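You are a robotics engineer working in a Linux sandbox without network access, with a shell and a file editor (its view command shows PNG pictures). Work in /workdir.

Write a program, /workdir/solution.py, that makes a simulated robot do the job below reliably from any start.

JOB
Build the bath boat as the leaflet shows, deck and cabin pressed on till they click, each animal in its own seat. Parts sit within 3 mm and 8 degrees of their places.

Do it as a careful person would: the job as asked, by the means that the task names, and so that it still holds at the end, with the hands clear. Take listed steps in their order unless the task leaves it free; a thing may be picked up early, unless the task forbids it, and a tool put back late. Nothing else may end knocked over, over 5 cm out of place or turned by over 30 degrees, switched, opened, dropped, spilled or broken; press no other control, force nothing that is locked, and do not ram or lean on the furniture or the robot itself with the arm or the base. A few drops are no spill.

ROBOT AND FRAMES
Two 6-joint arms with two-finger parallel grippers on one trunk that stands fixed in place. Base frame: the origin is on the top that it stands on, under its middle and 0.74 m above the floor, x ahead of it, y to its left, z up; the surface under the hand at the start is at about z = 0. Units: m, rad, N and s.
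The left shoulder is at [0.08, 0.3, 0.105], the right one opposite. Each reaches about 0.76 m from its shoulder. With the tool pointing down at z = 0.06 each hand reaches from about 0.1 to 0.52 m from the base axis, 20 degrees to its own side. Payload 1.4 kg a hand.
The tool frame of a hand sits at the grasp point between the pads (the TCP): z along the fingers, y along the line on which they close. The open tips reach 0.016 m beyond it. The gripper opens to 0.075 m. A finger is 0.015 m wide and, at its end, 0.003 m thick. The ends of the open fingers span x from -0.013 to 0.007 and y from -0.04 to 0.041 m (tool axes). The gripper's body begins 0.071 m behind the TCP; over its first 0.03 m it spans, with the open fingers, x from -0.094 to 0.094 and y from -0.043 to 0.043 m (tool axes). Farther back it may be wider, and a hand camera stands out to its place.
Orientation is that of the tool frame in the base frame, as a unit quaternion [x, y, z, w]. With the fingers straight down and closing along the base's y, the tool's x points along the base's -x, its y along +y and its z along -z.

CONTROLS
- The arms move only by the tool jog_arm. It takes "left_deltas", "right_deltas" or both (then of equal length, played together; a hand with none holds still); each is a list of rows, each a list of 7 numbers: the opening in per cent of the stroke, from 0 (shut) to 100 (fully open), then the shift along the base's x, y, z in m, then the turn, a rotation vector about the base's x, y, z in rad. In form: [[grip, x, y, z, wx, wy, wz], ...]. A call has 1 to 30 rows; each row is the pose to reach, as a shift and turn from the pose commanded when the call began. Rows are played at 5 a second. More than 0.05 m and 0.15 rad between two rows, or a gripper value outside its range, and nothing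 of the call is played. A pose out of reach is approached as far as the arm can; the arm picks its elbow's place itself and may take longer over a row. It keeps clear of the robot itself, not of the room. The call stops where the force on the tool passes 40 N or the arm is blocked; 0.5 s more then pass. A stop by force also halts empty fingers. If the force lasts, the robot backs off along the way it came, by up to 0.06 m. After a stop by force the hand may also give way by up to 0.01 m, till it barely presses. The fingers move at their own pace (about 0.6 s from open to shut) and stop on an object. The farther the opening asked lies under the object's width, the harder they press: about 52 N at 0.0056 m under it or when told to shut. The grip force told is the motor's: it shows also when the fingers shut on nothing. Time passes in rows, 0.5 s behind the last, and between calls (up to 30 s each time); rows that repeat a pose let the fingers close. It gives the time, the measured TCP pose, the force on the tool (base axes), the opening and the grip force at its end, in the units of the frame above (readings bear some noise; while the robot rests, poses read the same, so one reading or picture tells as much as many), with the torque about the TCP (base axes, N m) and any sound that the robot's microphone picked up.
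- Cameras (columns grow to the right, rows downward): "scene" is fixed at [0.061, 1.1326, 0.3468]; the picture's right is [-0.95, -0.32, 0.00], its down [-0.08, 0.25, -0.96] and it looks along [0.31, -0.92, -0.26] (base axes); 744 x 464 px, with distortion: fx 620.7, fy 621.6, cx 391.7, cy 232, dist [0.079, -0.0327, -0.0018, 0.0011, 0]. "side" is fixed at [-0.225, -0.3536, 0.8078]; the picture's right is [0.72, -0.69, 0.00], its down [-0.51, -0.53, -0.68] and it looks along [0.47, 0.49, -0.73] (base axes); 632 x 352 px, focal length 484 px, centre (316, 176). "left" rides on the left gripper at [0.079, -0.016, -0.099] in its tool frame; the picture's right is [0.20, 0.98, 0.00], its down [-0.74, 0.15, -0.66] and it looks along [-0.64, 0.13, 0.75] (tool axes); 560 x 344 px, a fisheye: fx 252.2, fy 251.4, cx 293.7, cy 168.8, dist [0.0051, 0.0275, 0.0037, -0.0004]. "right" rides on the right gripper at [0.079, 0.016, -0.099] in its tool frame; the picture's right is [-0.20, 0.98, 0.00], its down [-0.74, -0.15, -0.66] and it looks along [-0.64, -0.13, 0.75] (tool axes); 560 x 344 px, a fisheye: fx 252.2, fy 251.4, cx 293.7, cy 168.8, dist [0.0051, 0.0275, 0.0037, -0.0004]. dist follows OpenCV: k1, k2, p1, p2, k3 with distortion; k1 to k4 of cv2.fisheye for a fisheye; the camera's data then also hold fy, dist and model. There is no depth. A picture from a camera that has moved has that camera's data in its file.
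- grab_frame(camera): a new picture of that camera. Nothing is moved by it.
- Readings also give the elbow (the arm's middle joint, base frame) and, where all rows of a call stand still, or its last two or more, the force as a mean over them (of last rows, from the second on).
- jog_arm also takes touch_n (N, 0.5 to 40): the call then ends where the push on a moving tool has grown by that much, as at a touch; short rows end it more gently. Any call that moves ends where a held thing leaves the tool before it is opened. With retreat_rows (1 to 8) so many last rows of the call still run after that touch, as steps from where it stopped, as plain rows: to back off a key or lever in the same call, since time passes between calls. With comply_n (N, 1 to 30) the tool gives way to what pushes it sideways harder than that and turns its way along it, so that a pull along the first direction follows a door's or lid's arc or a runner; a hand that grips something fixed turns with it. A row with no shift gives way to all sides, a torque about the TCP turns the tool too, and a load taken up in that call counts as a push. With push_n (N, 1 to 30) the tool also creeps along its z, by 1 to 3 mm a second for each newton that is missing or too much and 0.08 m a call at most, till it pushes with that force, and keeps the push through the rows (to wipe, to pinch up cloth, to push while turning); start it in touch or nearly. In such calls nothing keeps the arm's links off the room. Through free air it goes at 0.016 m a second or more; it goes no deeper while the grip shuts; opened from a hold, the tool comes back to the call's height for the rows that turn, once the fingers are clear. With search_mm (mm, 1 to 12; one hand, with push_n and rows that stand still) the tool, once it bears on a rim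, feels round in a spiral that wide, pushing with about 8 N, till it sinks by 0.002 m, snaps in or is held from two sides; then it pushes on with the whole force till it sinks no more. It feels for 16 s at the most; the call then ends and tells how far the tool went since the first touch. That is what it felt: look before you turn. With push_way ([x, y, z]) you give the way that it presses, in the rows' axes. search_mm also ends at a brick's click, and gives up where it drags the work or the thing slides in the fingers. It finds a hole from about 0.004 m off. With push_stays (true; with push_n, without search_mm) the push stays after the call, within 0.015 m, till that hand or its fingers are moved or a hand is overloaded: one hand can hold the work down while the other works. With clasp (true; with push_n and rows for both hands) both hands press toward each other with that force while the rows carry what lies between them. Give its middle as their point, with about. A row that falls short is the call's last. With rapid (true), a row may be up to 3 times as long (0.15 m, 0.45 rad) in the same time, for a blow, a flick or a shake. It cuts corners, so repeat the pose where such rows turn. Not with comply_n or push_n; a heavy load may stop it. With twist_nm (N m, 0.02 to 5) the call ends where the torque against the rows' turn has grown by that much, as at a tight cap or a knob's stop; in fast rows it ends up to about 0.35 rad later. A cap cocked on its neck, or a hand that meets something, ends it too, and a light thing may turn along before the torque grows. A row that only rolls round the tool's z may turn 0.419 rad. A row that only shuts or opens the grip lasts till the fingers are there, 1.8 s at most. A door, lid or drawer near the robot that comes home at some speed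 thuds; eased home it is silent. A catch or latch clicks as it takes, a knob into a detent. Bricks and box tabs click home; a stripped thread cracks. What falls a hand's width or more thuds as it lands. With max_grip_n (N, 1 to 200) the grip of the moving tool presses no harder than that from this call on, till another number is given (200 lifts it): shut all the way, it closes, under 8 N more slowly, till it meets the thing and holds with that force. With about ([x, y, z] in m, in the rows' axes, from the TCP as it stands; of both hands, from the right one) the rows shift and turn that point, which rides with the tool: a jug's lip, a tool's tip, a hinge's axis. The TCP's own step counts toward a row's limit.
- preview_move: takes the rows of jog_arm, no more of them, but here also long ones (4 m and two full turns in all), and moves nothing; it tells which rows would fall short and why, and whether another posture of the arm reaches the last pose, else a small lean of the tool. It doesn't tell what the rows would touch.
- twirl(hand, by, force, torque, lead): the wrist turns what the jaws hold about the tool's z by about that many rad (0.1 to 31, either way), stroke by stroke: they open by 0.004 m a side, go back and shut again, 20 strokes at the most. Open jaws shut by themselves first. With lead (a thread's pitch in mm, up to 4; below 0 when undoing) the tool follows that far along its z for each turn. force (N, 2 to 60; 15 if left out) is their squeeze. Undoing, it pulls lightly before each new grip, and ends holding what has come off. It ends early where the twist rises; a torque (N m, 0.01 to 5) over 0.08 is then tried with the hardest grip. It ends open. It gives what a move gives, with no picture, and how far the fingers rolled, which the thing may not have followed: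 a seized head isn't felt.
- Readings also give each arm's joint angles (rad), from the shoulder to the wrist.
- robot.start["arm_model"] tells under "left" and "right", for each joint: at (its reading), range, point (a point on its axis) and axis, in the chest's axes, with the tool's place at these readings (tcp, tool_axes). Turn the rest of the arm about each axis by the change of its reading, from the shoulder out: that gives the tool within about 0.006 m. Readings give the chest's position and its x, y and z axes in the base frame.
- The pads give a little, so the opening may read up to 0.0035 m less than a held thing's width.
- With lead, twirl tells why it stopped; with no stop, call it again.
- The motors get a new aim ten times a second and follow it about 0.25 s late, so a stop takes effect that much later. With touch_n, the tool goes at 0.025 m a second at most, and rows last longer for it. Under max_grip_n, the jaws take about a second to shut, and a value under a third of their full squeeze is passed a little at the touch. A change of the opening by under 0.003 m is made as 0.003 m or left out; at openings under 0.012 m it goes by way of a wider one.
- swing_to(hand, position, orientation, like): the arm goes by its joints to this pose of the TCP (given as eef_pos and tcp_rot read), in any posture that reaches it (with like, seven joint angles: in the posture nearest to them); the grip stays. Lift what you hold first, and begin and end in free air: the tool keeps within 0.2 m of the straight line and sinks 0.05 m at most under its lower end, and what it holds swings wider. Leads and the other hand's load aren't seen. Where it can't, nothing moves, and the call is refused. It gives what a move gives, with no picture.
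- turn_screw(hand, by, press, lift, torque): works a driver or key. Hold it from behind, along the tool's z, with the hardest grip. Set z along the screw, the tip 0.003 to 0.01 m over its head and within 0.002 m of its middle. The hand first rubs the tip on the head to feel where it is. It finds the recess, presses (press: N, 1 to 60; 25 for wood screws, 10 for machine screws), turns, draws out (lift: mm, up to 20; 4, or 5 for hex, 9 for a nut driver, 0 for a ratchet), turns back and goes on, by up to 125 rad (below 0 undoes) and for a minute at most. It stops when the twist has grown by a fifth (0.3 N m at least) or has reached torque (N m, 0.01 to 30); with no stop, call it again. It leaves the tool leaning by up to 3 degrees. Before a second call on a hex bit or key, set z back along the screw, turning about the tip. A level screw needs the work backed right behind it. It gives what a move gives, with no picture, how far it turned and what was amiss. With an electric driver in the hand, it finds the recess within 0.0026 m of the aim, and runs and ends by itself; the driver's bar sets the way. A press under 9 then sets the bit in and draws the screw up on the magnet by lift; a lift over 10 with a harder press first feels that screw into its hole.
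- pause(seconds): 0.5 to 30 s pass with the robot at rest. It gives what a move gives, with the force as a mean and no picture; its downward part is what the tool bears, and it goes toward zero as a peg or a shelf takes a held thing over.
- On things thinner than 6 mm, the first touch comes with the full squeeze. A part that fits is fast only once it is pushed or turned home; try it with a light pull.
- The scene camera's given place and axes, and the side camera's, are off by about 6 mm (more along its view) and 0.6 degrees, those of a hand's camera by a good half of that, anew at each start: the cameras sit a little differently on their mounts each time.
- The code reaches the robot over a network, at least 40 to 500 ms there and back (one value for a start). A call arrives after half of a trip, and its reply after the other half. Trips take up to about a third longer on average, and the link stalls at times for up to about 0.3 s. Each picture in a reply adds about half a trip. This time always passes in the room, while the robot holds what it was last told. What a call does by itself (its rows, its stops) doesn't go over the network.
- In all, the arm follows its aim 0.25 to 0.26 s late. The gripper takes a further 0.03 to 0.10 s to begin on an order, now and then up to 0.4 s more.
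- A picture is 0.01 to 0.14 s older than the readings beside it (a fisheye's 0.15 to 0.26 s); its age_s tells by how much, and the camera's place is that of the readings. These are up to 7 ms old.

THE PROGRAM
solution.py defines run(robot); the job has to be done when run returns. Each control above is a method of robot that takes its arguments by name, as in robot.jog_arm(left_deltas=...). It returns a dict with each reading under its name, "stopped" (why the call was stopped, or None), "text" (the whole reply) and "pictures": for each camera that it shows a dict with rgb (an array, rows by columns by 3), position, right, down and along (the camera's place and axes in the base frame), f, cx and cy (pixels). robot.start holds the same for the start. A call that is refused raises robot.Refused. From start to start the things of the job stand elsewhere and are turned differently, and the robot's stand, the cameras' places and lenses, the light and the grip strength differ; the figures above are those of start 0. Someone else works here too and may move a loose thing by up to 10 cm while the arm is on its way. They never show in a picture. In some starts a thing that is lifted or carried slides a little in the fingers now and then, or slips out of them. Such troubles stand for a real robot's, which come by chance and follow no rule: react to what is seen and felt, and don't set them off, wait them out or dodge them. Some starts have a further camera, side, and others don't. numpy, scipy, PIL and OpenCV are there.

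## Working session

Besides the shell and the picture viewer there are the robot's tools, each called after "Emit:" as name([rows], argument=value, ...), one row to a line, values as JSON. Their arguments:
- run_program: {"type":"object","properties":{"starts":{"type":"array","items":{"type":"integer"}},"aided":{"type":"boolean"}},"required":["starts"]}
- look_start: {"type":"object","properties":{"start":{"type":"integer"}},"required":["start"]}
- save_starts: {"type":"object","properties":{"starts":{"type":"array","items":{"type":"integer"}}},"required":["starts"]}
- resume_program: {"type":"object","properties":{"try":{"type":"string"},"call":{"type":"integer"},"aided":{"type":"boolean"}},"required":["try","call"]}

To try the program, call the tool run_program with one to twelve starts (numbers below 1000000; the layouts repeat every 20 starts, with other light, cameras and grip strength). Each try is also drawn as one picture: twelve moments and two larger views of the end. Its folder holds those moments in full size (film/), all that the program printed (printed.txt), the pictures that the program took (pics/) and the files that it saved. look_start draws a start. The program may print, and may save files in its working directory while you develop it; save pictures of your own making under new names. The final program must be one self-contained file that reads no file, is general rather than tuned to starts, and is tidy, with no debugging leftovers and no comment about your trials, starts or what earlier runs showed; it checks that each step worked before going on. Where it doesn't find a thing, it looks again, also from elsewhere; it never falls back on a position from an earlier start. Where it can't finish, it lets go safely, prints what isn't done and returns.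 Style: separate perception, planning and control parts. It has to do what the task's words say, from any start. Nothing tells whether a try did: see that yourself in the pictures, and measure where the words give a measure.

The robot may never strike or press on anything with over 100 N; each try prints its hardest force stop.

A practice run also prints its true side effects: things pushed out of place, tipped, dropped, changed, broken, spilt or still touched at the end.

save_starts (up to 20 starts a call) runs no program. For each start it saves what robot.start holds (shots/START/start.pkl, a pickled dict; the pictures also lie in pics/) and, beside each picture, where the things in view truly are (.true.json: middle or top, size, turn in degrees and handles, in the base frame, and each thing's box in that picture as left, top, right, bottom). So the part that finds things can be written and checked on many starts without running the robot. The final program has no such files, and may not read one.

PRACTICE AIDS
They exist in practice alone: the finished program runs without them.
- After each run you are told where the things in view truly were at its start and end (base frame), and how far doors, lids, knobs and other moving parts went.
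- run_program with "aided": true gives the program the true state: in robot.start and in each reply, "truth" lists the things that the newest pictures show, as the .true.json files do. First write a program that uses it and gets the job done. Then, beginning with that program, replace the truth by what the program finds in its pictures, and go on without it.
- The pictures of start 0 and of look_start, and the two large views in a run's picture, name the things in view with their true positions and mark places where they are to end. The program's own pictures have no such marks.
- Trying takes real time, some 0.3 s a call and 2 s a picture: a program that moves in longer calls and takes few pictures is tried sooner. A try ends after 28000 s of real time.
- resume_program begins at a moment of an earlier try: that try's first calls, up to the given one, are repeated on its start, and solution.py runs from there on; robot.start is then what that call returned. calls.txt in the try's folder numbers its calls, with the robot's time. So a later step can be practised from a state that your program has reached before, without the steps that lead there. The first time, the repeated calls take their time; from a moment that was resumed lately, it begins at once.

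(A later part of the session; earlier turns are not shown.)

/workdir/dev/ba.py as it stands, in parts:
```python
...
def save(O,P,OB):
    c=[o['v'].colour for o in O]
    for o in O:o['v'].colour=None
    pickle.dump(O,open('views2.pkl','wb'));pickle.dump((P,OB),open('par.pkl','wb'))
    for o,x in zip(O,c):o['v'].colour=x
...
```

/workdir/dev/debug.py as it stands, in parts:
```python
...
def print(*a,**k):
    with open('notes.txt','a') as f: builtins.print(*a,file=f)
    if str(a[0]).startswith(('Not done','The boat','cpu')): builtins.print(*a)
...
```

```bash
cd /workdir/dev; python3 judge.py <<'E'
352: boat hull middle [0.437, 0.134, 0.02], turned -139.0 degrees; paddle wheel middle [0.518, 0.205, 0.03], turned -139.0 degrees; wheel hood middle [0.518, 0.205, 0.053], turned 42.0 degrees; cabin roof middle [0.466, 0.16, 0.085], turned 41.0 degrees; boat funnel middle [0.482, 0.175, 0.102], turned -142.0 degrees; boat funnel middle [0.45, 0.146, 0.102], turned -176.0 degrees; flag mast middle [0.472, 0.165, 0.119], turned -141.0 degrees; toy lifebuoy middle [0.358, 0.064, 0.05], turned 101.0 degrees; toy lion middle [0.39, 0.092, 0.071], turned -140.0 degrees; toy giraffe middle [0.434, 0.102, 0.08], turned -140.0 degrees; toy fox middle [0.405, 0.134, 0.072], turned -140.0 degrees; boat deck middle [0.438, 0.134, 0.048], turned -139.0 degrees; boat cabin middle [0.466, 0.16, 0.062], turned 41.0 degrees
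353: boat hull middle [0.351, 0.245, 0.02], turned 31.0 degrees; ballast weight middle [0.36, 0.251, 0.012], turned -149.0 degrees; paddle wheel middle [0.26, 0.19, 0.03], turned -149.0 degrees; wheel hood middle [0.258, 0.19, 0.053], turned 31.0 degrees; cabin roof middle [0.318, 0.225, 0.085], turned 31.0 degrees; boat funnel middle [0.336, 0.237, 0.102], turned -153.0 degrees; boat funnel middle [0.298, 0.214, 0.102], turned 79.0 degrees; flag mast middle [0.311, 0.221, 0.119], turned 31.0 degrees; toy lifebuoy middle [0.442, 0.3, 0.05], turned -44.0 degrees; toy lion middle [0.406, 0.278, 0.071], turned 28.0 degrees; toy giraffe middle [0.36, 0.276, 0.08], turned 31.0 degrees; toy fox middle [0.383, 0.24, 0.072], turned 32.0 degrees; boat deck middle [0.351, 0.245, 0.048], turned 31.0 degrees; boat cabin middle [0.318, 0.226, 0.062], turned -149.0 degrees
354: boat hull middle [0.318, 0.332, 0.02], turned -104.0 degrees; ballast weight middle [0.315, 0.322, 0.012], turned 76.0 degrees; paddle wheel middle [0.343, 0.436, 0.03], turned -104.0 degrees; wheel hood middle [0.343, 0.437, 0.053], turned -104.0 degrees; cabin roof middle [0.327, 0.369, 0.085], turned 76.0 degrees; boat funnel middle [0.322, 0.348, 0.102], turned 113.0 degrees; boat funnel middle [0.333, 0.391, 0.102], turned -5.0 degrees; flag mast middle [0.329, 0.377, 0.119], turned -104.0 degrees; toy lifebuoy middle [0.293, 0.229, 0.05], turned 1.0 degrees; toy lion middle [0.304, 0.27, 0.071], turned -104.0 degrees; toy giraffe middle [0.333, 0.303, 0.08], turned -104.0 degrees; toy fox middle [0.292, 0.313, 0.072], turned -108.0 degrees; boat deck middle [0.318, 0.333, 0.048], turned -104.0 degrees; boat cabin middle [0.327, 0.37, 0.062], turned 76.0 degrees
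355: boat hull middle [0.319, 0.37, 0.02], turned 135.0 degrees; ballast weight middle [0.312, 0.377, 0.012], turned 135.0 degrees; paddle wheel middle [0.395, 0.293, 0.03], turned -45.0 degrees; wheel hood middle [0.395, 0.295, 0.053], turned -45.0 degrees; cabin roof middle [0.346, 0.342, 0.085], turned -46.0 degrees; boat funnel middle [0.331, 0.358, 0.102], turned -90.0 degrees; boat funnel middle [0.362, 0.326, 0.102], turned 116.0 degrees; flag mast middle [0.352, 0.336, 0.119], turned 131.0 degrees; toy lifebuoy middle [0.244, 0.445, 0.05], turned 45.0 degrees; toy lion middle [0.274, 0.415, 0.071], turned 135.0 degrees; toy giraffe middle [0.288, 0.372, 0.08], turned 134.0 degrees; toy fox middle [0.318, 0.402, 0.072], turned 137.0 degrees; boat deck middle [0.319, 0.37, 0.048], turned 135.0 degrees; boat cabin middle [0.346, 0.343, 0.062], turned 134.0 degrees
356: boat hull middle [0.354, 0.395, 0.02], turned 75.0 degrees; ballast weight middle [0.357, 0.406, 0.012], turned -105.0 degrees; paddle wheel middle [0.326, 0.292, 0.03], turned 75.0 degrees; wheel hood middle [0.326, 0.292, 0.053], turned 75.0 degrees; cabin roof middle [0.344, 0.358, 0.085], turned 75.0 degrees; boat funnel middle [0.349, 0.38, 0.102], turned 10.0 degrees; boat funnel middle [0.338, 0.337, 0.102], turned 128.0 degrees; flag mast middle [0.341, 0.351, 0.119], turned 75.0 degrees; toy lifebuoy middle [0.381, 0.498, 0.05], turned 90.0 degrees; toy lion middle [0.37, 0.457, 0.071], turned 75.0 degrees; toy giraffe middle [0.339, 0.424, 0.08], turned 75.0 degrees; toy fox middle [0.381, 0.413, 0.072], turned 76.0 degrees; boat deck middle [0.354, 0.395, 0.048], turned 75.0 degrees; boat cabin middle [0.344, 0.358, 0.062], turned -105.0 degrees
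357: boat hull middle [0.214, 0.031, 0.02], turned -30.0 degrees; ballast weight middle [0.223, 0.026, 0.012], turned 150.0 degrees; paddle wheel middle [0.122, 0.084, 0.03], turned 150.0 degrees; wheel hood middle [0.122, 0.085, 0.053], turned 150.0 degrees; cabin roof middle [0.181, 0.051, 0.085], turned -30.0 degrees; boat funnel middle [0.2, 0.04, 0.102], turned 78.0 degrees; boat funnel middle [0.162, 0.062, 0.102], turned 122.0 degrees; flag mast middle [0.174, 0.055, 0.119], turned -30.0 degrees; toy lifebuoy middle [0.306, -0.022, 0.05], turned -136.0 degrees; toy lion middle [0.269, -0.001, 0.071], turned -31.0 degrees; toy giraffe middle [0.246, 0.037, 0.08], turned -32.0 degrees; toy fox middle [0.224, 0.0, 0.072], turned -32.0 degrees; boat deck middle [0.214, 0.031, 0.048], turned -30.0 degrees; boat cabin middle [0.181, 0.05, 0.062], turned -30.0 degrees
E
cat ../src/52_skills.py
```

```text
352 n=12 missing {'ballast weight'} worst 1.8 mm (boat funnel), 2 deg (flag mast)
353 n=13 missing set() worst 1.6 mm (boat funnel), 3 deg (toy lion)
354 n=13 missing set() worst 1.5 mm (wheel hood), 4 deg (toy fox)
355 n=13 missing set() worst 1.7 mm (toy fox), 4 deg (flag mast)
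356 n=13 missing set() worst 1.4 mm (ballast weight), 1 deg (toy fox)
357 n=13 missing set() worst 1.3 mm (paddle wheel), 2 deg (toy giraffe)
# ======================================================================================
# Control: looking, picking and placing
# ======================================================================================


class Worker:
    """The skills of the two hands, each checked by their cameras."""

    def __init__(self, robot):
        self.world = World(robot.start)
        self.driver, self.scout = Driver(robot, self.world), Scout(self.world)
        for name, picture in sorted(robot.start["pictures"].items(), key=lambda item: item[0] in SIDES):
            self.scout.take_in(self.world.observe(name, picture))

    def look(self, arm):
        look = self.driver.look(arm.side)
        self.scout.take_in(look)
        return look

    def sight(self, arm, thing, surely=False):
        """Look, and tell whether some of a thing is seen. That it is gone is a setback."""
        seen = any(other.root is thing.root for other in self.look(arm).fits)
        if not thing.root.found or surely and not seen:
            self.scout.renew(thing.frame[:3, 3])
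            raise Setback(f"the {thing.name} isn't seen where it was")
        return seen

    def visit(self, views):
        """Take a picture from the best of the views that can be got to."""
        for _, arm, joints in views[:6]:
            if self.driver.travel(arm, joints, SAFE_HEIGHT):
                if arm.width < STROKE / 2:
                    self.driver.set_fingers(arm, STROKE)
                return self.look(arm)
        return None

    def survey(self, wanted, most=30):
        """Look over the table until the wanted parts are found or nothing is left to see."""
        for _ in range(most):
            if all(part.found for part in wanted):
                return
            views = self.scout.next_views()
            if not views or views[0][0] < 4 or self.visit(views) is None:
                return

    def examine(self, parts):
        """Take a picture of some parts from a new side."""
        points = np.array([carry(part.frame, part.mesh.middle) for part in parts])
        return self.visit(self.scout.views_of(points, np.ones(len(points))))

    def check_site(self, hop):
        """See with the hand that is to put a part on the table that there is room for it."""
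        points = carry(hop.site, RANDOM.choice(load_probes(hop.part.mesh)[:, :3], 30))
        self.visit(self.scout.views_of(points, np.ones(len(points)), [hop.arm]))
        note("site", room_at(self.world, hop.part, hop.site))
        if not hop.part.found or room_at(self.world, hop.part, hop.site) < 0.01:
            raise Setback("things stand otherwise than planned for", 0.5)

    def park(self, arm, other_links):
        """Fold an arm where it leaves room for the other one."""
        self._go_to_any(arm, waiting_postures(self.world, arm, other_links)[:40:5], SAFE_HEIGHT)

    def _go_to_any(self, arm, postures, floor):
        for joints in postures:
            if self.driver.travel(arm, joints, floor):
                return

    def make_way(self, arm, other_links):
        room = Room(self.world, arm, arm.width, without=self.world.things)
        room.avoid(other_links)
        if np.min(arm.sign * arm.links[3:, 1, 3]) < 0.2 or room.clearance(arm.joints[None])[0] < 0.02:
            self.park(arm, other_links)

    def reach(self, arm, tool, floor):
        goal = arm.joints_for(tool)
        if np.isnan(goal).any():
            raise Setback("a pose is out of reach")
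        self.make_way(self.world.other(arm), arm.links_at(goal))
        if not self.driver.travel(arm, goal, floor):
            raise Setback(f"the {arm.side} arm finds no way", 0.5)

    def withdraw(self, arm):
        """Get some room: lift a load straight up, or draw empty fingers back."""
        way = UP if arm.held else -arm.frame[:3, 2]
        distance = Room.as_it_is(self.world, arm).way_out(arm.frame, way, LIFT)
        if distance > 0:
            self.driver.glide(arm, shift(*way * distance) @ arm.frame)
        if arm.held is None:
            self._get_clear(arm)

    def _get_clear(self, arm):
        """Where a straight line ends at the arm's reach, go on until the fingers are free to move."""
        postures = np.r_[[arm.joints], detours(arm.joints, arm.joints, 200)]
        gaps = np.min([Room(self.world, arm, width).clearance(postures) for width in (0, arm.width, STROKE)], 0)
        if gaps[0] < AMPLE:
            ways = norm((postures - arm.joints) * JOINT_PACE) - 10 * gaps.clip(max=LIFT)
            self._go_to_any(arm, postures[np.argsort(ways)[:3]], 0)

    def open_hand(self, arm, width):
        """Set the empty fingers, and make sure that nothing gets between them."""
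        self.driver.set_fingers(arm, width)
        if arm.width > width + 4 * MM:
            self.driver.set_fingers(arm, STROKE)
            raise Setback("something is between the fingers")

    def pick(self, hop):
        part, arm, driver, grasps = hop.part, hop.arm, self.driver, grasps_of(hop.part.design)
        depth, width, planned = grasps.depths[hop.pick], grasps.widths[hop.pick], part.frame

        def tool(back=0.0):
            return backed(part.frame @ grasps.tools[hop.pick], back)

        self.open_hand(arm, width + PICK_SLACK)
        self.reach(arm, tool(depth + 2 * STANDOFF), TALLEST_PART + 0.01)
        self.sight(arm, part)
        for back in (depth + STANDOFF, 0, 0, 0):
            moved = difference(part.frame, planned)
            if norm(moved[:3]) > 0.02 or norm(moved[3:]) > 0.35:
                raise Setback(f"the {part.name} lies otherwise than planned for")
            driver.approach(arm, tool(max(back, depth) + STANDOFF), tool(back), max(depth + 3 * MM - back, 0))
            self.sight(arm, part, surely=back > 0)
            error = np.abs(difference(tool(), arm.frame).reshape(2, 3) @ arm.frame[:3, :3])
            note("pick error", show6(error.ravel()))
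            if np.all(error < [(2 * MM, 2.5 * MM, 1.7 * MM), (3 * DEG,) * 3]):
                break
        if norm(error[0]) > 4 * MM:
            raise Setback(f"the fingers don't get to the {part.name}")
        driver.set_fingers(arm, 0)
        note("width", arm.width, width)
        if not -4.5 * MM < arm.width - width < 2 * MM:
            part.loosen(part.play(5, 10))
            driver.set_fingers(arm, width + PICK_SLACK)
            raise Setback(f"the fingers missed the {part.name}")
        self.world.table.known = np.r_[self.world.table.known, part.footprint]
        self._take_hold(arm, part, grasps.pinch_of(hop.pick), grasps.tools[hop.pick])
        self.withdraw(arm)
        self.look(arm)
        note("in hand", show6(difference(invert(part.local), grasps.tools[hop.pick])))

    @staticmethod
    def _take_hold(arm, part, pinch, grasp):
        """Let a part ride on a hand whose pads have centred it and squared its faces."""
        point, closing = carry(part.frame, np.array(pinch.at) * MM), arm.frame[:3, 1]
        about_point = lever(arm.frame[:3, :3], part.frame[:3, 3] - point)
        part.loosen(about_point @ spread((0.4, 3, 0.3), (1.5, 0.7, 3)) @ about_point.T)
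        part.taken_from = part.frame
        part.hand_to(arm, 0)
        part.touched, arm.held, arm.grip = False, part, arm.width
        skew = np.cross(part.frame[:3, :3] @ grasp[:3, 1], closing)
        axes = [unit(np.cross(part.frame[:3, 2], closing))] + [part.frame[:3, 2]] * (pinch.ways != ANY_WAY)
        part.constrain(arm, np.array([np.r_[closing, np.cross(point - part.frame[:3, 3], closing)]]
                                     + [np.r_[0, 0, 0, axis] for axis in axes]),
                       np.r_[closing @ (arm.frame[:3, 3] - point), np.array(axes) @ skew],
                       [0.3 * MM] + [1.2 * DEG] * len(axes))

    def let_go(self, arm, parent):
        """Open as widely as there is room, and draw back."""
        part, arm.held = arm.held, None
        part.hand_to(parent, spread((0.6, 0.6, 1.2), 1.5))
        for slack in (PICK_SLACK, 0.008, RELEASE_SLACK):
            width = np.clip(arm.grip + slack + 1 * MM, 0.013, STROKE)
            if Room(self.world, arm, width, without=[part]).clearance(arm.joints[None])[0] > 2.5 * MM:
                break
        self.driver.set_fingers(arm, width)
        self.withdraw(arm)

    def put_down(self, hop):
        part, arm, driver, grasps = hop.part, hop.arm, self.driver, grasps_of(hop.part.design)
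        site = hop.site @ grasps.tools[hop.place] @ invert(grasps.tools[hop.pick])

        def tool(height):
            return raised(site, height) @ invert(part.local)

        self.reach(arm, tool(2 * LIFT), 0)
        self.look(arm)
        driver.approach(arm, tool(2 * LIFT), tool(LIFT))
        driver.approach(arm, tool(LIFT), tool(0), learn=False)
        for height in np.array([-2.5, -5, -7.5, -10]) * MM:
            driver.carry_on(arm, tool(height + 2.5 * MM), tool(height))
            note("put", show6(difference(part.frame, site)), driver.push_on(arm))
            if part.frame[2, 3] - site[2, 3] > height + 1.5 * MM:
                break
        else:
            raise Setback(f"nothing bears the {part.name}")
        driver.relax(arm)
        self.let_go(arm, None)
        if part.upright:
            part.lay(1, 2)
        else:
            part.loosen(spread(2, 4))
        self.sight(arm, part)


class Seating:
    """Gets a held part into its seat: lines it up by sight, and tries again where it meets a rim."""

    TRIES = 10

    def __init__(self, worker, hop):
        part = hop.part
        self.worker, self.world, self.driver = worker, worker.world, worker.driver
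        self.part, self.arm, self.entry = part, hop.arm, part.design.entry * MM
        self.base = self.world.parts[part.design.base]
        self.boat, tools = self.base.root, grasps_of(part.design).tools
        self.turn = tools[hop.place] @ invert(tools[hop.pick])
        self.aside = np.zeros(2)  # a deliberate offset, to feel for the way in
        room = Room(self.world, self.arm, self.arm.width, (part.mesh, part.local), self.world.arms.values())
        self.clear = self.entry + np.clip(room.way_out(self.tool(self.entry), UP, 6 * MM), 6 * MM, None)

    def tool(self, height):
        """The tool pose at which the part is that high over its seat."""
        return seat_of(self.world, self.part) @ shift(*self.aside, height) @ self.turn @ invert(self.part.local)

    def offset(self):
        return difference(invert(seat_of(self.world, self.part)) @ self.part.frame, shift(*self.aside) @ self.turn)

    def carry_out(self):
        worker, arm, planned = self.worker, self.arm, self.boat.frame
        self._find_boat()
        if norm(difference(self.boat.frame, planned) * [1, 1, 1, 0.1, 0.1, 0.1]) > 0.02:
            raise Setback("the boat has moved")
        self.driver.approach(arm, self.tool(self.clear + LIFT), self.tool(self.clear))
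        for attempt in range(self.TRIES):
            self.aside = max(attempt - 2, 0) ** 0.5 * 0.6 * MM * rot_z(2.4 * attempt)[:2, 0]
            self._line_up()
            if self._enter() and self._go_home():
                return self._leave()
            worker.withdraw(arm)
            self.boat.lay(0.5, 0.5)
            if attempt % 4 == 1:
                worker.examine([self.part])
        raise Setback(f"the {self.part.name} doesn't go in", 3)

    def _find_boat(self):
        """Come over the seat with the boat seen anew, from the side if the load hides it."""
        over = self.tool(self.clear + LIFT)
        self.worker.reach(self.arm, over, 0)
        if self.worker.sight(self.arm, self.boat):
            return
        for side in BOTH:
            joints = self.arm.joints_for(shift(*self.boat.frame[:3, :3] @ (0, 0.05 * side, 0.02)) @ over)
            if self.driver.travel(self.arm, joints, 0) and self.worker.sight(self.arm, self.boat):
                return self.worker.reach(self.arm, self.tool(self.clear + LIFT), 0)
        self.worker.sight(self.arm, self.boat, surely=True)

    def _approach(self, height, learn):
        self.driver.approach(self.arm, self.tool(self.clear + LIFT), self.tool(height), self.clear - height, learn)

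    def _in_doubt(self):
        """Whether the hand's own pictures leave it open if the part is over its seat."""
        doubt = self.world.belief.doubt(self.part.jacobian_against(self.base))
        return np.diag(doubt)[:2].max() > (0.9 * MM) ** 2

    def _line_up(self):
        self.worker.sight(self.arm, self.boat)
        for _ in range(4):
            if self._in_doubt():
                note("in doubt", self.part.name)
                self.worker.withdraw(self.arm)
                self.worker.examine([self.part])
            self._approach(self.entry + 3 * MM, learn=True)
            self.worker.sight(self.arm, self.boat)
            note("hover", show6(self.offset() - np.eye(6)[2] * self.entry), show6(np.sqrt(np.diag(self.world.belief.doubt(self.part.jacobian_against(self.base))))))
            if norm(self.offset()[:2]) < 0.9 * MM and norm(self.offset()[3:]) < 1.2 * DEG:
                return

    def _enter(self):
        """Lower the part a little way in, and tell whether it went."""
        self.boat.touched, self.driver.heard = True, ""
        self._approach(self.entry - 1 * MM, learn=False)
        self.driver.carry_on(self.arm, self.tool(self.entry - 1 * MM), self.tool(self.entry - 5 * MM))
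        self.worker.sight(self.arm, self.boat)
        note("enter", show6(self.offset() - np.eye(6)[2] * self.entry), self.driver.push_on(self.arm))
        sunk = self.entry - self.offset()[2]
        return sunk > (1.3 if self.entry < 6 * MM else 2.2) * MM and norm(self.offset()[:2]) < 4 * MM

    def _go_home(self):
        """Lower the part to its seat; press one that has a catch until it is heard to click."""
        self.driver.carry_on(self.arm, self.tool(self.entry - 5 * MM), self.tool(-2 * MM))
        note("home", show6(self.offset()), self.driver.push_on(self.arm), self.driver.heard)
        if not self.part.design.clicks:
            return True
        for force in (8, 13, 18, 23, 28, 32):
            self.driver.press(self.arm, carry(self.arm.frame, (0, 0, FINGER_TIP - 2 * MM)), force)
            note("press", force, show6(self.offset()), self.driver.reply[self.arm.side + "_mean force"], self.driver.reply[self.arm.side + "_wrist_torque"], self.driver.heard)
            if any(sound in self.driver.heard for sound in ("snap", "click")):
                return True
        self.driver.relax(self.arm)
        return False

    def _leave(self):
        self.driver.relax(self.arm)
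        dragged = norm(self.offset()[:2]) / MM
        self.boat.lay(dragged / 2, dragged / 2)
        if self.part.design.turns != ROUND:
            self.part.rename_turn(invert(self.turn))
        if self.part.design.figure:
            self.part.forget_turns()
        self.worker.let_go(self.arm, self.base)
        self.boat.lay(0.7, 0.5)
```

```bash
cd /workdir; cat dev/mont.py; ls runs/067_start336/pics | grep png | wc -l; ls runs/070_start352/pics | grep png | wc -l; ls runs/067_start336/pics | grep png | sed -n '1,70p' | tr '\n' ' '; ls runs | grep 309
```

```text
# mont.py RUN FROM TO [STEP] [COLS] [W]: a sheet of a run's pictures
from PIL import Image, ImageDraw
import glob,os,sys
run,a,b=sys.argv[1],int(sys.argv[2]),int(sys.argv[3]);step,cols,W=[int(v) for v in (sys.argv[4:]+['1','4','400'][len(sys.argv)-4:])]
num=lambda f:int(os.path.basename(f).split('_')[0])
fs=sorted((f for f in glob.glob(glob.glob('/workdir/runs/%s*'%run)[0]+'/pics/*.png') if a<=num(f)<=b),key=num)[::step]
H=W*344//560;im=Image.new('RGB',(W*cols,H*((len(fs)+cols-1)//cols)))
for i,f in enumerate(fs):
    p=Image.open(f).convert('RGB').resize((W,H));ImageDraw.Draw(p).text((4,4),os.path.basename(f),fill=(255,255,0));im.paste(p,(W*(i%cols),H*(i//cols)))
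im.save('/workdir/dev/m.png');print(len(fs),im.size)
180
210
000_left.png 000_right.png 000_scene.png 000_side.png 003_left.png 006_left.png 010_left.png 013_left.png 015_left.png 020_left.png 023_left.png 028_left.png 030_left.png 033_left.png 036_left.png 039_left.png 049_left.png 053_left.png 055_left.png 058_left.png 061_left.png 064_left.png 066_left.png 069_left.png 071_left.png 074_left.png 077_left.png 084_left.png 088_left.png 090_left.png 092_left.png 096_left.png 098_left.png 100_left.png 103_left.png 105_left.png 107_left.png 111_left.png 116_left.png 121_left.png 123_left.png 126_left.png 128_left.png 131_left.png 135_left.png 137_left.png 139_left.png 142_left.png 145_left.png 147_left.png 150_left.png 160_left.png 167_left.png 169_left.png 172_left.png 175_left.png 178_left.png 181_left.png 183_left.png 185_left.png 187_left.png 189_left.png 193_left.png 198_left.png 201_left.png 204_left.png 206_left.png 209_left.png 211_left.png 213_left.png 051_start309
```

```bash
cd /workdir; python3 dev/mont.py 067_start336 55 140 2 5 280; cp dev/m.png dev/m1.png; python3 dev/mont.py 070_start352 25 150 3 5 280; python3 - <<'E'
from PIL import Image
a,b=Image.open('/workdir/dev/m1.png'),Image.open('/workdir/dev/m.png')
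im=Image.new('RGB',(a.width,a.height+b.height+10));im.paste(a,(0,0));im.paste(b,(0,a.height+10));im.save('/workdir/dev/m2.png');print(im.size)
E
```

```text
15 (1400, 516)
14 (1400, 516)
(1400, 1042)
```

View /workdir/dev/m2.png

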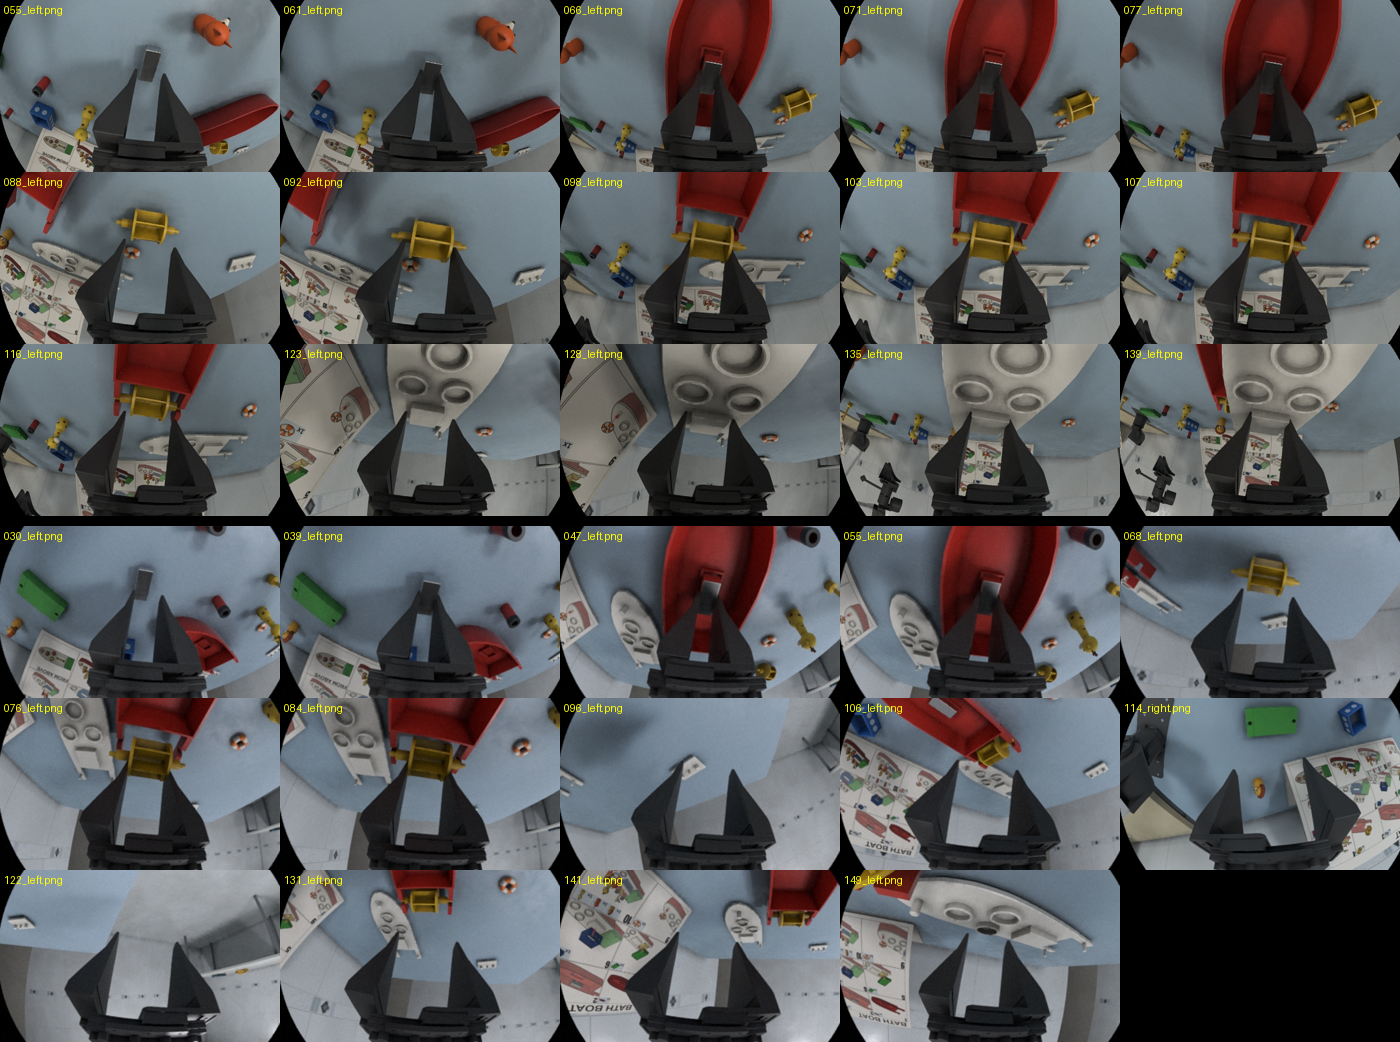

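```bash
cd /workdir; ls runs/070_start352/pics | grep png | sed -n '15,30p' | tr '\n' ' '; python3 - <<'E'
from PIL import Image
import glob
fs=['/workdir/runs/067_start336/pics/084_left.png']+[f for f in sorted(glob.glob('/workdir/runs/070_start352/pics/06[0-5]*.png'))][:1]
im=Image.new('RGB',(560*len(fs),344))
for i,f in enumerate(fs): im.paste(Image.open(f).convert('RGB'),(560*i,0));print(f)
im.save('/workdir/dev/m2.png')
E
cat runs/051_start309/printed.txt | head -30; cat src/42_grasps.py
```

```text
039_left.png 042_left.png 044_left.png 047_left.png 049_left.png 052_left.png 055_left.png 062_left.png 066_left.png 068_left.png 071_left.png 074_left.png 076_left.png 079_left.png 081_left.png 084_left.png /workdir/runs/067_start336/pics/084_left.png
/workdir/runs/070_start352/pics/062_left.png
At the wheel: the wheel isn't seen where it was.
At the wheel: no grasp is in reach.
At the wheel: no grasp is in reach.
At the wheel: no grasp is in reach.
At the wheel: no grasp is in reach.
At the wheel: no grasp is in reach.
At the wheel: no grasp is in reach.
At the wheel: no grasp is in reach.
At the wheel: no grasp is in reach.
Not done: wheel, deck, hood, cabin, roof, aft funnel, fore funnel, mast, lifebuoy, lion, giraffe, fox
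# ======================================================================================
# Planning: grasps
# ======================================================================================


@dataclasses.dataclass
class Pinch:
    """Two opposite faces of a part that the pads can hold. Lengths are in mm."""

    at: tuple  # the point between the pads
    width: float
    ways: tuple  # the headings (degrees) of the line along which the fingers may close
    depths: tuple  # how far the fingertips may go past that point, the best first
    cost: float = 0.0
    seats: bool = True  # whether it is fit to put the part into its seat


ACROSS, ALONG, ANY_WAY = (90, 270), (0, 180), tuple(range(0, 360, 15))
ANIMAL_PINCHES = [Pinch((0, 0, 15), 23.6, ANY_WAY, (5, 2)), Pinch((0, 0, 35.7), 24.1, ANY_WAY, (7, 3), 1.5)]
FUNNEL_PINCHES = [Pinch((0, 0, 29), 18.5, ANY_WAY, (10, 5, 2)), Pinch((0, 0, 16), 17.5, ANY_WAY, (5,), 0.3)]
PINCHES = {
    "hull": [Pinch((9.1, 0, 8), 24.5, ACROSS, (2.5,)), Pinch((9.1, 0, 8), 50, ALONG, (2.5,), 0.3)],
    "ballast": [Pinch((0, 0, 11), 17, ACROSS, (3, 1), 0.1), Pinch((0, 0, 11), 43.2, ALONG, (3, 1), 0.4)]
    + [Pinch((s * 16, 0, 11), 17, ACROSS, (3, 1), 1.5, False) for s in BOTH],
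    "wheel": [Pinch((0, 0, 38.5), 42, ACROSS, (5, 3))]
    + [Pinch((0, s * 31, 22.5), 11.8, ALONG, (6,), 1.0) for s in BOTH],
    "deck": [Pinch((-22, 0, 15), 39.4, (90,), (4, 3)), Pinch((-22, 0, 15), 39.4, (270,), (4, 3), 1.5),
             Pinch((-38.2, 0, 15), 51.6, ALONG, (4, 3), 0.4)]
    + [Pinch((x, y, 13), 30.6, ANY_WAY, (2.5,), 1.2 + x / 50, False) for x, y in SEATS.values()],
    "hood": [Pinch((0, y, 9), 51.8, ALONG, (6, 3), abs(y) / 30) for y in (0, -20, 20, -35, 35)],
    "cabin": [Pinch((0, 0, 24), 47.8, ACROSS, (8, 3)), Pinch((0, 0, 24), 59.8, ALONG, (8, 3), 0.2)],
    "roof": [Pinch((x, 0, 8.7), 53.6, ACROSS, (5,), abs(x) / 20) for x in (0, -20, 20)]
    + [Pinch((0, y, 8.7), 67.8, ALONG, (5,), 0.6 + abs(y) / 20) for y in (0, -15, 15)]
    + [Pinch((s * 22.1, 0, 18), 9.6, ANY_WAY, (5, 2), 1.5) for s in BOTH],
    "aft funnel": FUNNEL_PINCHES,
    "fore funnel": FUNNEL_PINCHES,
    "mast": [Pinch((0, 0, 8), 17.6, ANY_WAY, (4,)), Pinch((0, 0, 43), 6.8, ANY_WAY, (6,), 0.2),
             Pinch((0, 0, 32), 6.8, ANY_WAY, (6, 0), 0.2)],
    "lifebuoy": [Pinch((0, 0, 5), 31.6, ANY_WAY, (3, 1.5, 0))],
    "lion": ANIMAL_PINCHES + [Pinch((-2, 0, 35.7), 32, ACROSS, (6, 3), 2.0, False)],
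    "giraffe": ANIMAL_PINCHES[:1] + [Pinch((0, 0, 57.6), 24.1, ANY_WAY, (7, 3), 1.5),
                                     Pinch((0, 0, 38), 13, ANY_WAY, (5,), 2.0, False)],
    "fox": ANIMAL_PINCHES,
}
SLEWS = {"mast": (-14, 0, 14)}  # a flag needs room on both sides: a touch would turn its mast
LEANS = [*range(-180, 180, 10), -65, -55, -45, 45, 55]  # degrees about the line of closing
PICK_SLACK, RELEASE_SLACK = 0.011, 0.005  # how much wider than a part the fingers open


def in_fingers_way(points, width):
    """Which points, in the tool's frame, the fingers would sweep over as they close to `width`."""
    x, y, z = np.moveaxis(points / MM, -1, 0)
    levels, *columns = np.transpose(FINGER_SECTIONS)
    front, back, inner, outer, _ = (np.interp(z, levels, column) for column in columns)
    aside, margin = np.abs(y) - width / MM / 2, np.clip(0.2 * (levels[-1] - z) - 1, 0, 4)
    return ((z < levels[-1]) & (x > back - margin) & (x < front + margin)
            & (aside > inner + 2) & (aside < outer + PICK_SLACK / MM / 2 + margin))


class Grasps:
    """All the ways to hold a part: tool poses in its frame, with their widths and costs.

    Grasps that the part's symmetry makes alike share a family. A grasp's depth is how far the
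    fingers reach past the part's near end.
    """

    def __init__(self, design):
        self.pinches = PINCHES[design.name]
        tools, widths, costs, kinds = [], [], [], []
        for number, pinch in enumerate(self.pinches):
            period = 360 if any(pinch.at[:2]) else 360 // (design.turns or 360)
            for way, lean, depth in itertools.product(pinch.ways, LEANS, pinch.depths):
                turn = rot_z((way - 90) * DEG) @ rot_y(lean * DEG) @ DOWN
                lowest = min(turn[2, 2] * depth - 6 * abs(turn[2, 0]), -depth)
                at = (pinch.at - UP * (lowest + depth)) * MM
                tools.append(pose(turn, at) @ shift(z=depth * MM - FINGER_TIP))
                widths.append(pinch.width * MM)
                costs.append(pinch.cost + 0.06 * (pinch.depths[0] - depth))
                kinds.append((number, lean, depth, way % period))
        tools, widths = np.array(tools), np.array(widths)
        slews = np.array(SLEWS.get(design.name, [0])) * DEG
        skin = carry(pose(rot_z(slews)), probes_on(design.mesh, 2.5, 0)[:, :3]).reshape(-1, 3)
        fitting = design.mesh.distance(carry(tools, PALM_PROBES[:, :3])).min(1) > 0
        for k in np.flatnonzero(fitting):
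            fitting[k] = not in_fingers_way(carry(invert(tools[k]), skin), widths[k]).any()
        self.tools, self.widths, self.costs = tools[fitting], widths[fitting], np.array(costs)[fitting]
        self.kinds = np.array(kinds)[fitting]
        self.families = np.unique(self.kinds, axis=0, return_inverse=True)[1].ravel()
        points = carry(invert(self.tools), load_probes(design.mesh)[:, :3])
        ahead = (np.abs(points[..., 0] + 0.005) < 0.03) & (np.abs(points[..., 1]) < self.widths[:, None] / 2 + 0.02)
        self.depths = FINGER_TIP - np.where(ahead, points[..., 2], 0.01).min(1)

    def clear_table(self, frame):
        """Which grasps keep the hand above the table while the part has this pose."""
        tools, probes = frame @ self.tools, np.r_[finger_probes(self.widths.min()), PALM_PROBES, camera_probes(0)]
        return np.min(tools[:, 2, :3] @ probes[:, :3].T - probes[:, 3], 1) + tools[:, 2, 3] > TIGHT

    def shared(self, costs):
        """For each grasp, the least cost in its family."""
        least = np.full(self.families.max() + 1, np.inf)
        np.minimum.at(least, self.families, costs)
        return least[self.families]

    def pinch_of(self, index):
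        return self.pinches[int(self.kinds[index, 0])]

    def gaps_from(self, tool):
        """How unlike a tool pose each grasp is; a centimetre counts as much as 0.2 rad."""
        return norm(difference(self.tools, tool) * [20, 20, 20, 1, 1, 1])


grasps_of = functools.cache(Grasps)
```

View /workdir/dev/m2.png

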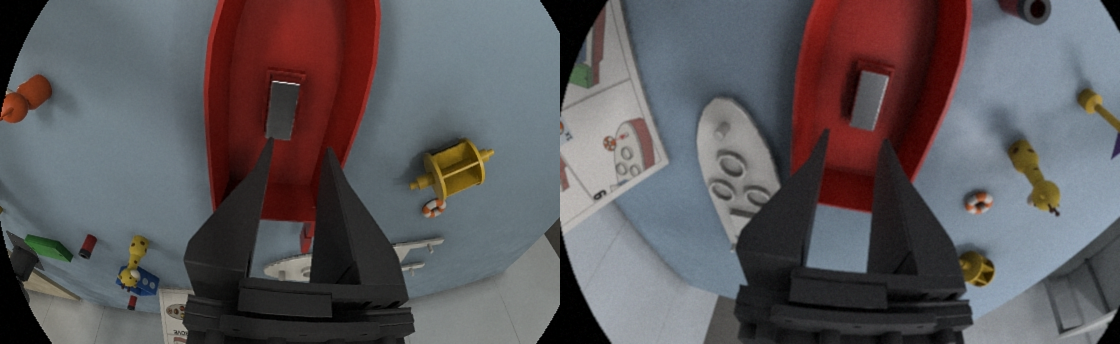

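Emit:
run_program(starts=[358,359,360,361,362,363])

```text
start 358: the program ran to its end; ended at 1110 s after 550 calls; force stops 0; side effects: none; picture: runs/071_start358/film.png
truly, at the start (base frame, m): boat hull middle [0.318, 0.15, 0.02], turned -91.0 degrees; ballast weight middle [0.301, -0.037, 0.008], turned 45.0 degrees; paddle wheel middle [0.146, 0.153, 0.022], turned -24.0 degrees; wheel hood middle [0.256, -0.267, 0.008], turned -89.0 degrees; cabin roof middle [0.323, 0.626, 0.012], turned 154.0 degrees; boat funnel middle [0.43, 0.096, 0.017], turned 149.0 degrees; boat funnel middle [0.189, 0.046, 0.017], turned -128.0 degrees; flag mast middle [0.423, -0.018, 0.034], turned -107.0 degrees; toy lifebuoy middle [0.146, 0.581, 0.005], turned 36.0 degrees; toy lion middle [0.474, 0.201, 0.026], turned -146.0 degrees; toy giraffe middle [0.153, -0.134, 0.035], turned 144.0 degrees; toy fox middle [0.106, -0.035, 0.027], turned -49.0 degrees; boat deck middle [0.349, 0.44, 0.013], turned -24.0 degrees; boat cabin middle [0.42, -0.19, 0.017], turned -48.0 degrees; boat leaflet middle [0.61, 0.125, 0.133], turned -91.0 degrees
truly, at the end (base frame, m): boat hull middle [0.302, 0.159, 0.02], turned -74.0 degrees; ballast weight middle [0.304, 0.148, 0.012], turned 106.0 degrees; paddle wheel middle [0.273, 0.262, 0.03], turned -75.0 degrees; wheel hood middle [0.272, 0.262, 0.053], turned -74.0 degrees; cabin roof middle [0.291, 0.195, 0.085], turned 106.0 degrees; boat funnel middle [0.285, 0.216, 0.102], turned 147.0 degrees; boat funnel middle [0.297, 0.174, 0.102], turned -89.0 degrees; flag mast middle [0.288, 0.203, 0.119], turned -74.0 degrees; toy lifebuoy middle [0.331, 0.055, 0.05], turned -75.0 degrees; toy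 lion middle [0.319, 0.097, 0.071], turned -75.0 degrees; toy giraffe middle [0.329, 0.141, 0.08], turned -75.0 degrees; toy fox middle [0.288, 0.13, 0.072], turned -74.0 degrees; boat deck middle [0.302, 0.159, 0.048], turned -74.0 degrees; boat cabin middle [0.291, 0.196, 0.062], turned 106.0 degrees
At the hull: the hull isn't seen where it was.
At the deck: the deck has slipped out.
The boat is built.

start 359: the program ran to its end; ended at 1054 s after 546 calls; force stops 0; side effects: none; picture: runs/071_start359/film.png
truly, at the start (base frame, m): boat hull middle [0.371, 0.185, 0.02], turned -90.0 degrees; ballast weight middle [0.429, -0.202, 0.008], turned 45.0 degrees; paddle wheel middle [0.211, 0.255, 0.022], turned 73.0 degrees; wheel hood middle [0.212, -0.205, 0.008], turned 144.0 degrees; cabin roof middle [0.309, 0.428, 0.012], turned -30.0 degrees; boat funnel middle [0.228, 0.192, 0.017], turned 52.0 degrees; boat funnel middle [0.522, -0.107, 0.017], turned -35.0 degrees; flag mast middle [0.481, -0.05, 0.034], turned -58.0 degrees; toy lifebuoy middle [0.242, 0.517, 0.005], turned 71.0 degrees; toy lion middle [0.579, -0.139, 0.026], turned -97.0 degrees; toy giraffe middle [0.51, 0.006, 0.035], turned -17.0 degrees; toy fox middle [0.355, 0.011, 0.027], turned -49.0 degrees; boat deck middle [0.486, 0.381, 0.013], turned -90.0 degrees; boat cabin middle [0.222, 0.076, 0.017], turned 105.0 degrees; boat leaflet middle [0.651, 0.188, 0.133], turned -89.0 degrees
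truly, at the end (base frame, m): boat hull middle [0.271, -0.072, 0.02], turned 1.0 degrees; ballast weight middle [0.281, -0.071, 0.012], turned 1.0 degrees; paddle wheel middle [0.164, -0.073, 0.03], turned 1.0 degrees; wheel hood middle [0.163, -0.073, 0.053], turned -180.0 degrees; cabin roof middle [0.232, -0.072, 0.085], turned -179.0 degrees; boat funnel middle [0.253, -0.072, 0.102], turned -1.0 degrees; boat funnel middle [0.209, -0.072, 0.102], turned 23.0 degrees; flag mast middle [0.223, -0.072, 0.119], turned 1.0 degrees; toy lifebuoy middle [0.377, -0.07, 0.05], turned -30.0 degrees; toy lion middle [0.334, -0.071, 0.071], turned 3.0 degrees; toy giraffe middle [0.294, -0.05, 0.08], turned 4.0 degrees; toy fox middle [0.296, -0.094, 0.072], turned -1.0 degrees; boat deck middle [0.27, -0.072, 0.048], turned 1.0 degrees; boat cabin middle [0.232, -0.072, 0.062], turned 1.0 degrees
At the giraffe: the giraffe doesn't sit right.
The boat is built.

start 360: the program ran to its end; ended at 1321 s after 643 calls; force stops 0; side effects: none; picture: runs/071_start360/film.png
truly, at the start (base frame, m): boat hull middle [0.333, 0.373, 0.02], turned 91.0 degrees; ballast weight middle [0.497, 0.14, 0.008], turned 137.0 degrees; paddle wheel middle [0.303, 0.645, 0.022], turned -134.0 degrees; wheel hood middle [0.299, -0.211, 0.008], turned 70.0 degrees; cabin roof middle [0.13, 0.501, 0.012], turned -113.0 degrees; boat funnel middle [0.415, 0.322, 0.017], turned -146.0 degrees; boat funnel middle [0.244, 0.216, 0.017], turned 137.0 degrees; flag mast middle [0.14, 0.248, 0.034], turned 21.0 degrees; toy lifebuoy middle [0.445, 0.228, 0.005], turned 14.0 degrees; toy lion middle [0.367, 0.022, 0.026], turned 24.0 degrees; toy giraffe middle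 [0.371, 0.17, 0.035], turned -10.0 degrees; toy fox middle [0.434, -0.014, 0.027], turned 153.0 degrees; boat deck middle [0.476, 0.501, 0.013], turned -92.0 degrees; boat cabin middle [0.462, -0.08, 0.017], turned 89.0 degrees; boat leaflet middle [0.66, 0.348, 0.133], turned -90.0 degrees
truly, at the end (base frame, m): boat hull middle [0.253, 0.054, 0.02], turned 62.0 degrees; paddle wheel middle [0.201, -0.041, 0.03], turned 62.0 degrees; wheel hood middle [0.202, -0.04, 0.053], turned -119.0 degrees; cabin roof middle [0.235, 0.02, 0.085], turned 61.0 degrees; boat funnel middle [0.224, 0.0, 0.102], turned 151.0 degrees; boat funnel middle [0.245, 0.039, 0.102], turned 96.0 degrees; flag mast middle [0.231, 0.012, 0.119], turned 61.0 degrees; toy lifebuoy middle [0.303, 0.148, 0.05], turned 2.0 degrees; toy lion middle [0.283, 0.11, 0.071], turned 62.0 degrees; toy giraffe middle [0.245, 0.085, 0.08], turned 63.0 degrees; toy fox middle [0.283, 0.065, 0.072], turned 62.0 degrees; boat deck middle [0.253, 0.054, 0.048], turned 62.0 degrees; boat cabin middle [0.235, 0.02, 0.062], turned 61.0 degrees
At the hull: the hull has slipped out.
The boat is built.

start 361: the program ran to its end; ended at 1111 s after 546 calls; force stops 0; side effects: none; picture: runs/071_start361/film.png
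truly, at the start (base frame, m): boat hull middle [0.331, -0.112, 0.02], turned -45.0 degrees; ballast weight middle [0.529, -0.089, 0.008], turned -106.0 degrees; paddle wheel middle [0.109, -0.049, 0.022], turned -33.0 degrees; wheel hood middle [0.506, -0.292, 0.008], turned 61.0 degrees; cabin roof middle [0.124, -0.171, 0.012], turned 108.0 degrees; boat funnel middle [0.701, -0.123, 0.017], turned -94.0 degrees; boat funnel middle [0.536, -0.205, 0.017], turned 84.0 degrees; flag mast middle [0.243, -0.144, 0.034], turned -120.0 degrees; toy lifebuoy middle [0.194, -0.229, 0.005], turned 129.0 degrees; toy lion middle [0.613, -0.288, 0.026], turned -46.0 degrees; toy giraffe middle [0.428, -0.094, 0.035], turned 112.0 degrees; toy fox middle [0.299, -0.282, 0.027], turned -2.0 degrees; boat deck middle [0.278, 0.119, 0.013], turned -44.0 degrees; boat cabin middle [0.484, -0.434, 0.017], turned -104.0 degrees; boat leaflet middle [0.558, 0.094, 0.133], turned -46.0 degrees
truly, at the end (base frame, m): boat hull middle [0.348, -0.154, 0.02], turned 135.0 degrees; paddle wheel middle [0.424, -0.23, 0.03], turned -45.0 degrees; wheel hood middle [0.425, -0.23, 0.053], turned 135.0 degrees; cabin roof middle [0.376, -0.181, 0.085], turned 135.0 degrees; boat funnel middle [0.361, -0.166, 0.102], turned -97.0 degrees; boat funnel middle [0.392, -0.197, 0.102], turned 88.0 degrees; flag mast middle [0.382, -0.187, 0.119], turned 134.0 degrees; toy lifebuoy middle [0.272, -0.08, 0.05], turned -165.0 degrees; toy lion middle [0.303, -0.11, 0.071], turned 136.0 degrees; toy giraffe middle [0.316, -0.153, 0.08], turned 137.0 degrees; toy fox middle [0.346, -0.122, 0.072], turned 135.0 degrees; boat deck middle [0.349, -0.155, 0.048], turned 135.0 degrees; boat cabin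 middle [0.376, -0.182, 0.062], turned -45.0 degrees
At the cabin: the cabin isn't seen where it was.
The fox has left its seat.
At the fox: the fox doesn't sit right.
The boat is built.

start 362: the program ran to its end; ended at 1549 s after 698 calls; force stops 1, the hardest at 40 N; side effects: none; picture: runs/071_start362/film.png
truly, at the start (base frame, m): boat hull middle [0.404, 0.106, 0.02], turned -137.0 degrees; ballast weight middle [0.405, -0.226, 0.008], turned 57.0 degrees; paddle wheel middle [0.553, 0.272, 0.022], turned -70.0 degrees; wheel hood middle [0.167, -0.088, 0.008], turned -40.0 degrees; cabin roof middle [0.336, 0.412, 0.012], turned 22.0 degrees; boat funnel middle [0.263, 0.24, 0.017], turned -4.0 degrees; boat funnel middle [0.33, -0.263, 0.017], turned -159.0 degrees; flag mast middle [0.344, 0.196, 0.034], turned -164.0 degrees; toy lifebuoy middle [0.383, 0.34, 0.005], turned 139.0 degrees; toy lion middle [0.166, 0.098, 0.026], turned -119.0 degrees; toy giraffe middle [0.207, -0.004, 0.035], turned 135.0 degrees; toy fox middle [0.186, 0.155, 0.027], turned 176.0 degrees; boat deck middle [0.627, 0.15, 0.013], turned -134.0 degrees; boat cabin middle [0.438, -0.062, 0.017], turned 83.0 degrees; boat leaflet middle [0.656, -0.079, 0.133], turned -133.0 degrees
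truly, at the end (base frame, m): boat hull middle [0.319, -0.054, 0.02], turned 75.0 degrees; ballast weight middle [0.322, -0.043, 0.012], turned 74.0 degrees; paddle wheel middle [0.291, -0.158, 0.03], turned -105.0 degrees; wheel hood middle [0.29, -0.156, 0.053], turned -105.0 degrees; cabin roof middle [0.309, -0.091, 0.085], turned -106.0 degrees; boat funnel middle [0.316, -0.07, 0.102], turned -52.0 degrees; boat funnel middle [0.303, -0.112, 0.102], turned -116.0 degrees; flag mast middle [0.307, -0.099, 0.119], turned 73.0 degrees; toy lifebuoy middle [0.347, 0.049, 0.05], turned 150.0 degrees; toy lion middle [0.336, 0.008, 0.071], turned 75.0 degrees; toy giraffe middle [0.305, -0.024, 0.08], turned 74.0 degrees; toy fox middle [0.346, -0.035, 0.072], turned 75.0 degrees; boat deck middle [0.319, -0.054, 0.048], turned 75.0 degrees; boat cabin middle [0.309, -0.091, 0.062], turned 75.0 degrees
At the wheel: the wheel isn't seen where it was.
At the deck: the hull isn't seen where it was.
At the deck: the hull isn't seen where it was.
At the deck: the hull isn't seen where it was.
At the fox: the right arm was stopped.
At the fox: the fox isn't seen where it was.
The boat is built.

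start 363: the program ran to its end; ended at 864 s after 458 calls; force stops 0; side effects: none; picture: runs/071_start363/film.png
truly, at the start (base frame, m): boat hull middle [0.394, 0.159, 0.02], turned -135.0 degrees; ballast weight middle [0.337, -0.009, 0.008], turned 22.0 degrees; paddle wheel middle [0.412, 0.343, 0.022], turned 143.0 degrees; wheel hood middle [0.216, -0.045, 0.008], turned 22.0 degrees; cabin roof middle [0.303, 0.27, 0.012], turned 108.0 degrees; boat funnel middle [0.464, 0.008, 0.017], turned -88.0 degrees; boat funnel middle [0.421, 0.031, 0.017], turned 15.0 degrees; flag mast middle [0.217, 0.111, 0.034], turned -112.0 degrees; toy lifebuoy middle [0.589, 0.392, 0.005], turned -26.0 degrees; toy lion middle [0.029, -0.161, 0.026], turned -112.0 degrees; toy giraffe middle [0.288, -0.158, 0.035], turned -113.0 degrees; toy fox middle [0.23, 0.232, 0.027], turned -176.0 degrees; boat deck middle [0.613, 0.209, 0.013], turned -135.0 degrees; boat cabin middle [0.125, 0.1, 0.017], turned 1.0 degrees; boat leaflet middle [0.601, -0.033, 0.133], turned -135.0 degrees
truly, at the end (base frame, m): boat hull middle [0.396, 0.154, 0.02], turned -135.0 degrees; paddle wheel middle [0.472, 0.23, 0.03], turned -135.0 degrees; wheel hood middle [0.471, 0.23, 0.053], turned 45.0 degrees; cabin roof middle [0.423, 0.182, 0.085], turned -135.0 degrees; boat funnel middle [0.408, 0.166, 0.102], turned -76.0 degrees; boat funnel middle [0.438, 0.197, 0.102], turned 34.0 degrees; flag mast middle [0.429, 0.188, 0.119], turned -135.0 degrees; toy lifebuoy middle [0.322, 0.078, 0.05], turned -75.0 degrees; toy lion middle [0.352, 0.109, 0.071], turned -135.0 degrees; toy giraffe middle [0.394, 0.121, 0.08], turned -135.0 degrees; toy fox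 middle [0.364, 0.151, 0.072], turned -132.0 degrees; boat deck middle [0.397, 0.154, 0.048], turned -135.0 degrees; boat cabin middle [0.423, 0.181, 0.062], turned 45.0 degrees
At the deck: the deck isn't seen where it was.
At the deck: the deck isn't seen where it was.
The boat is built.
```

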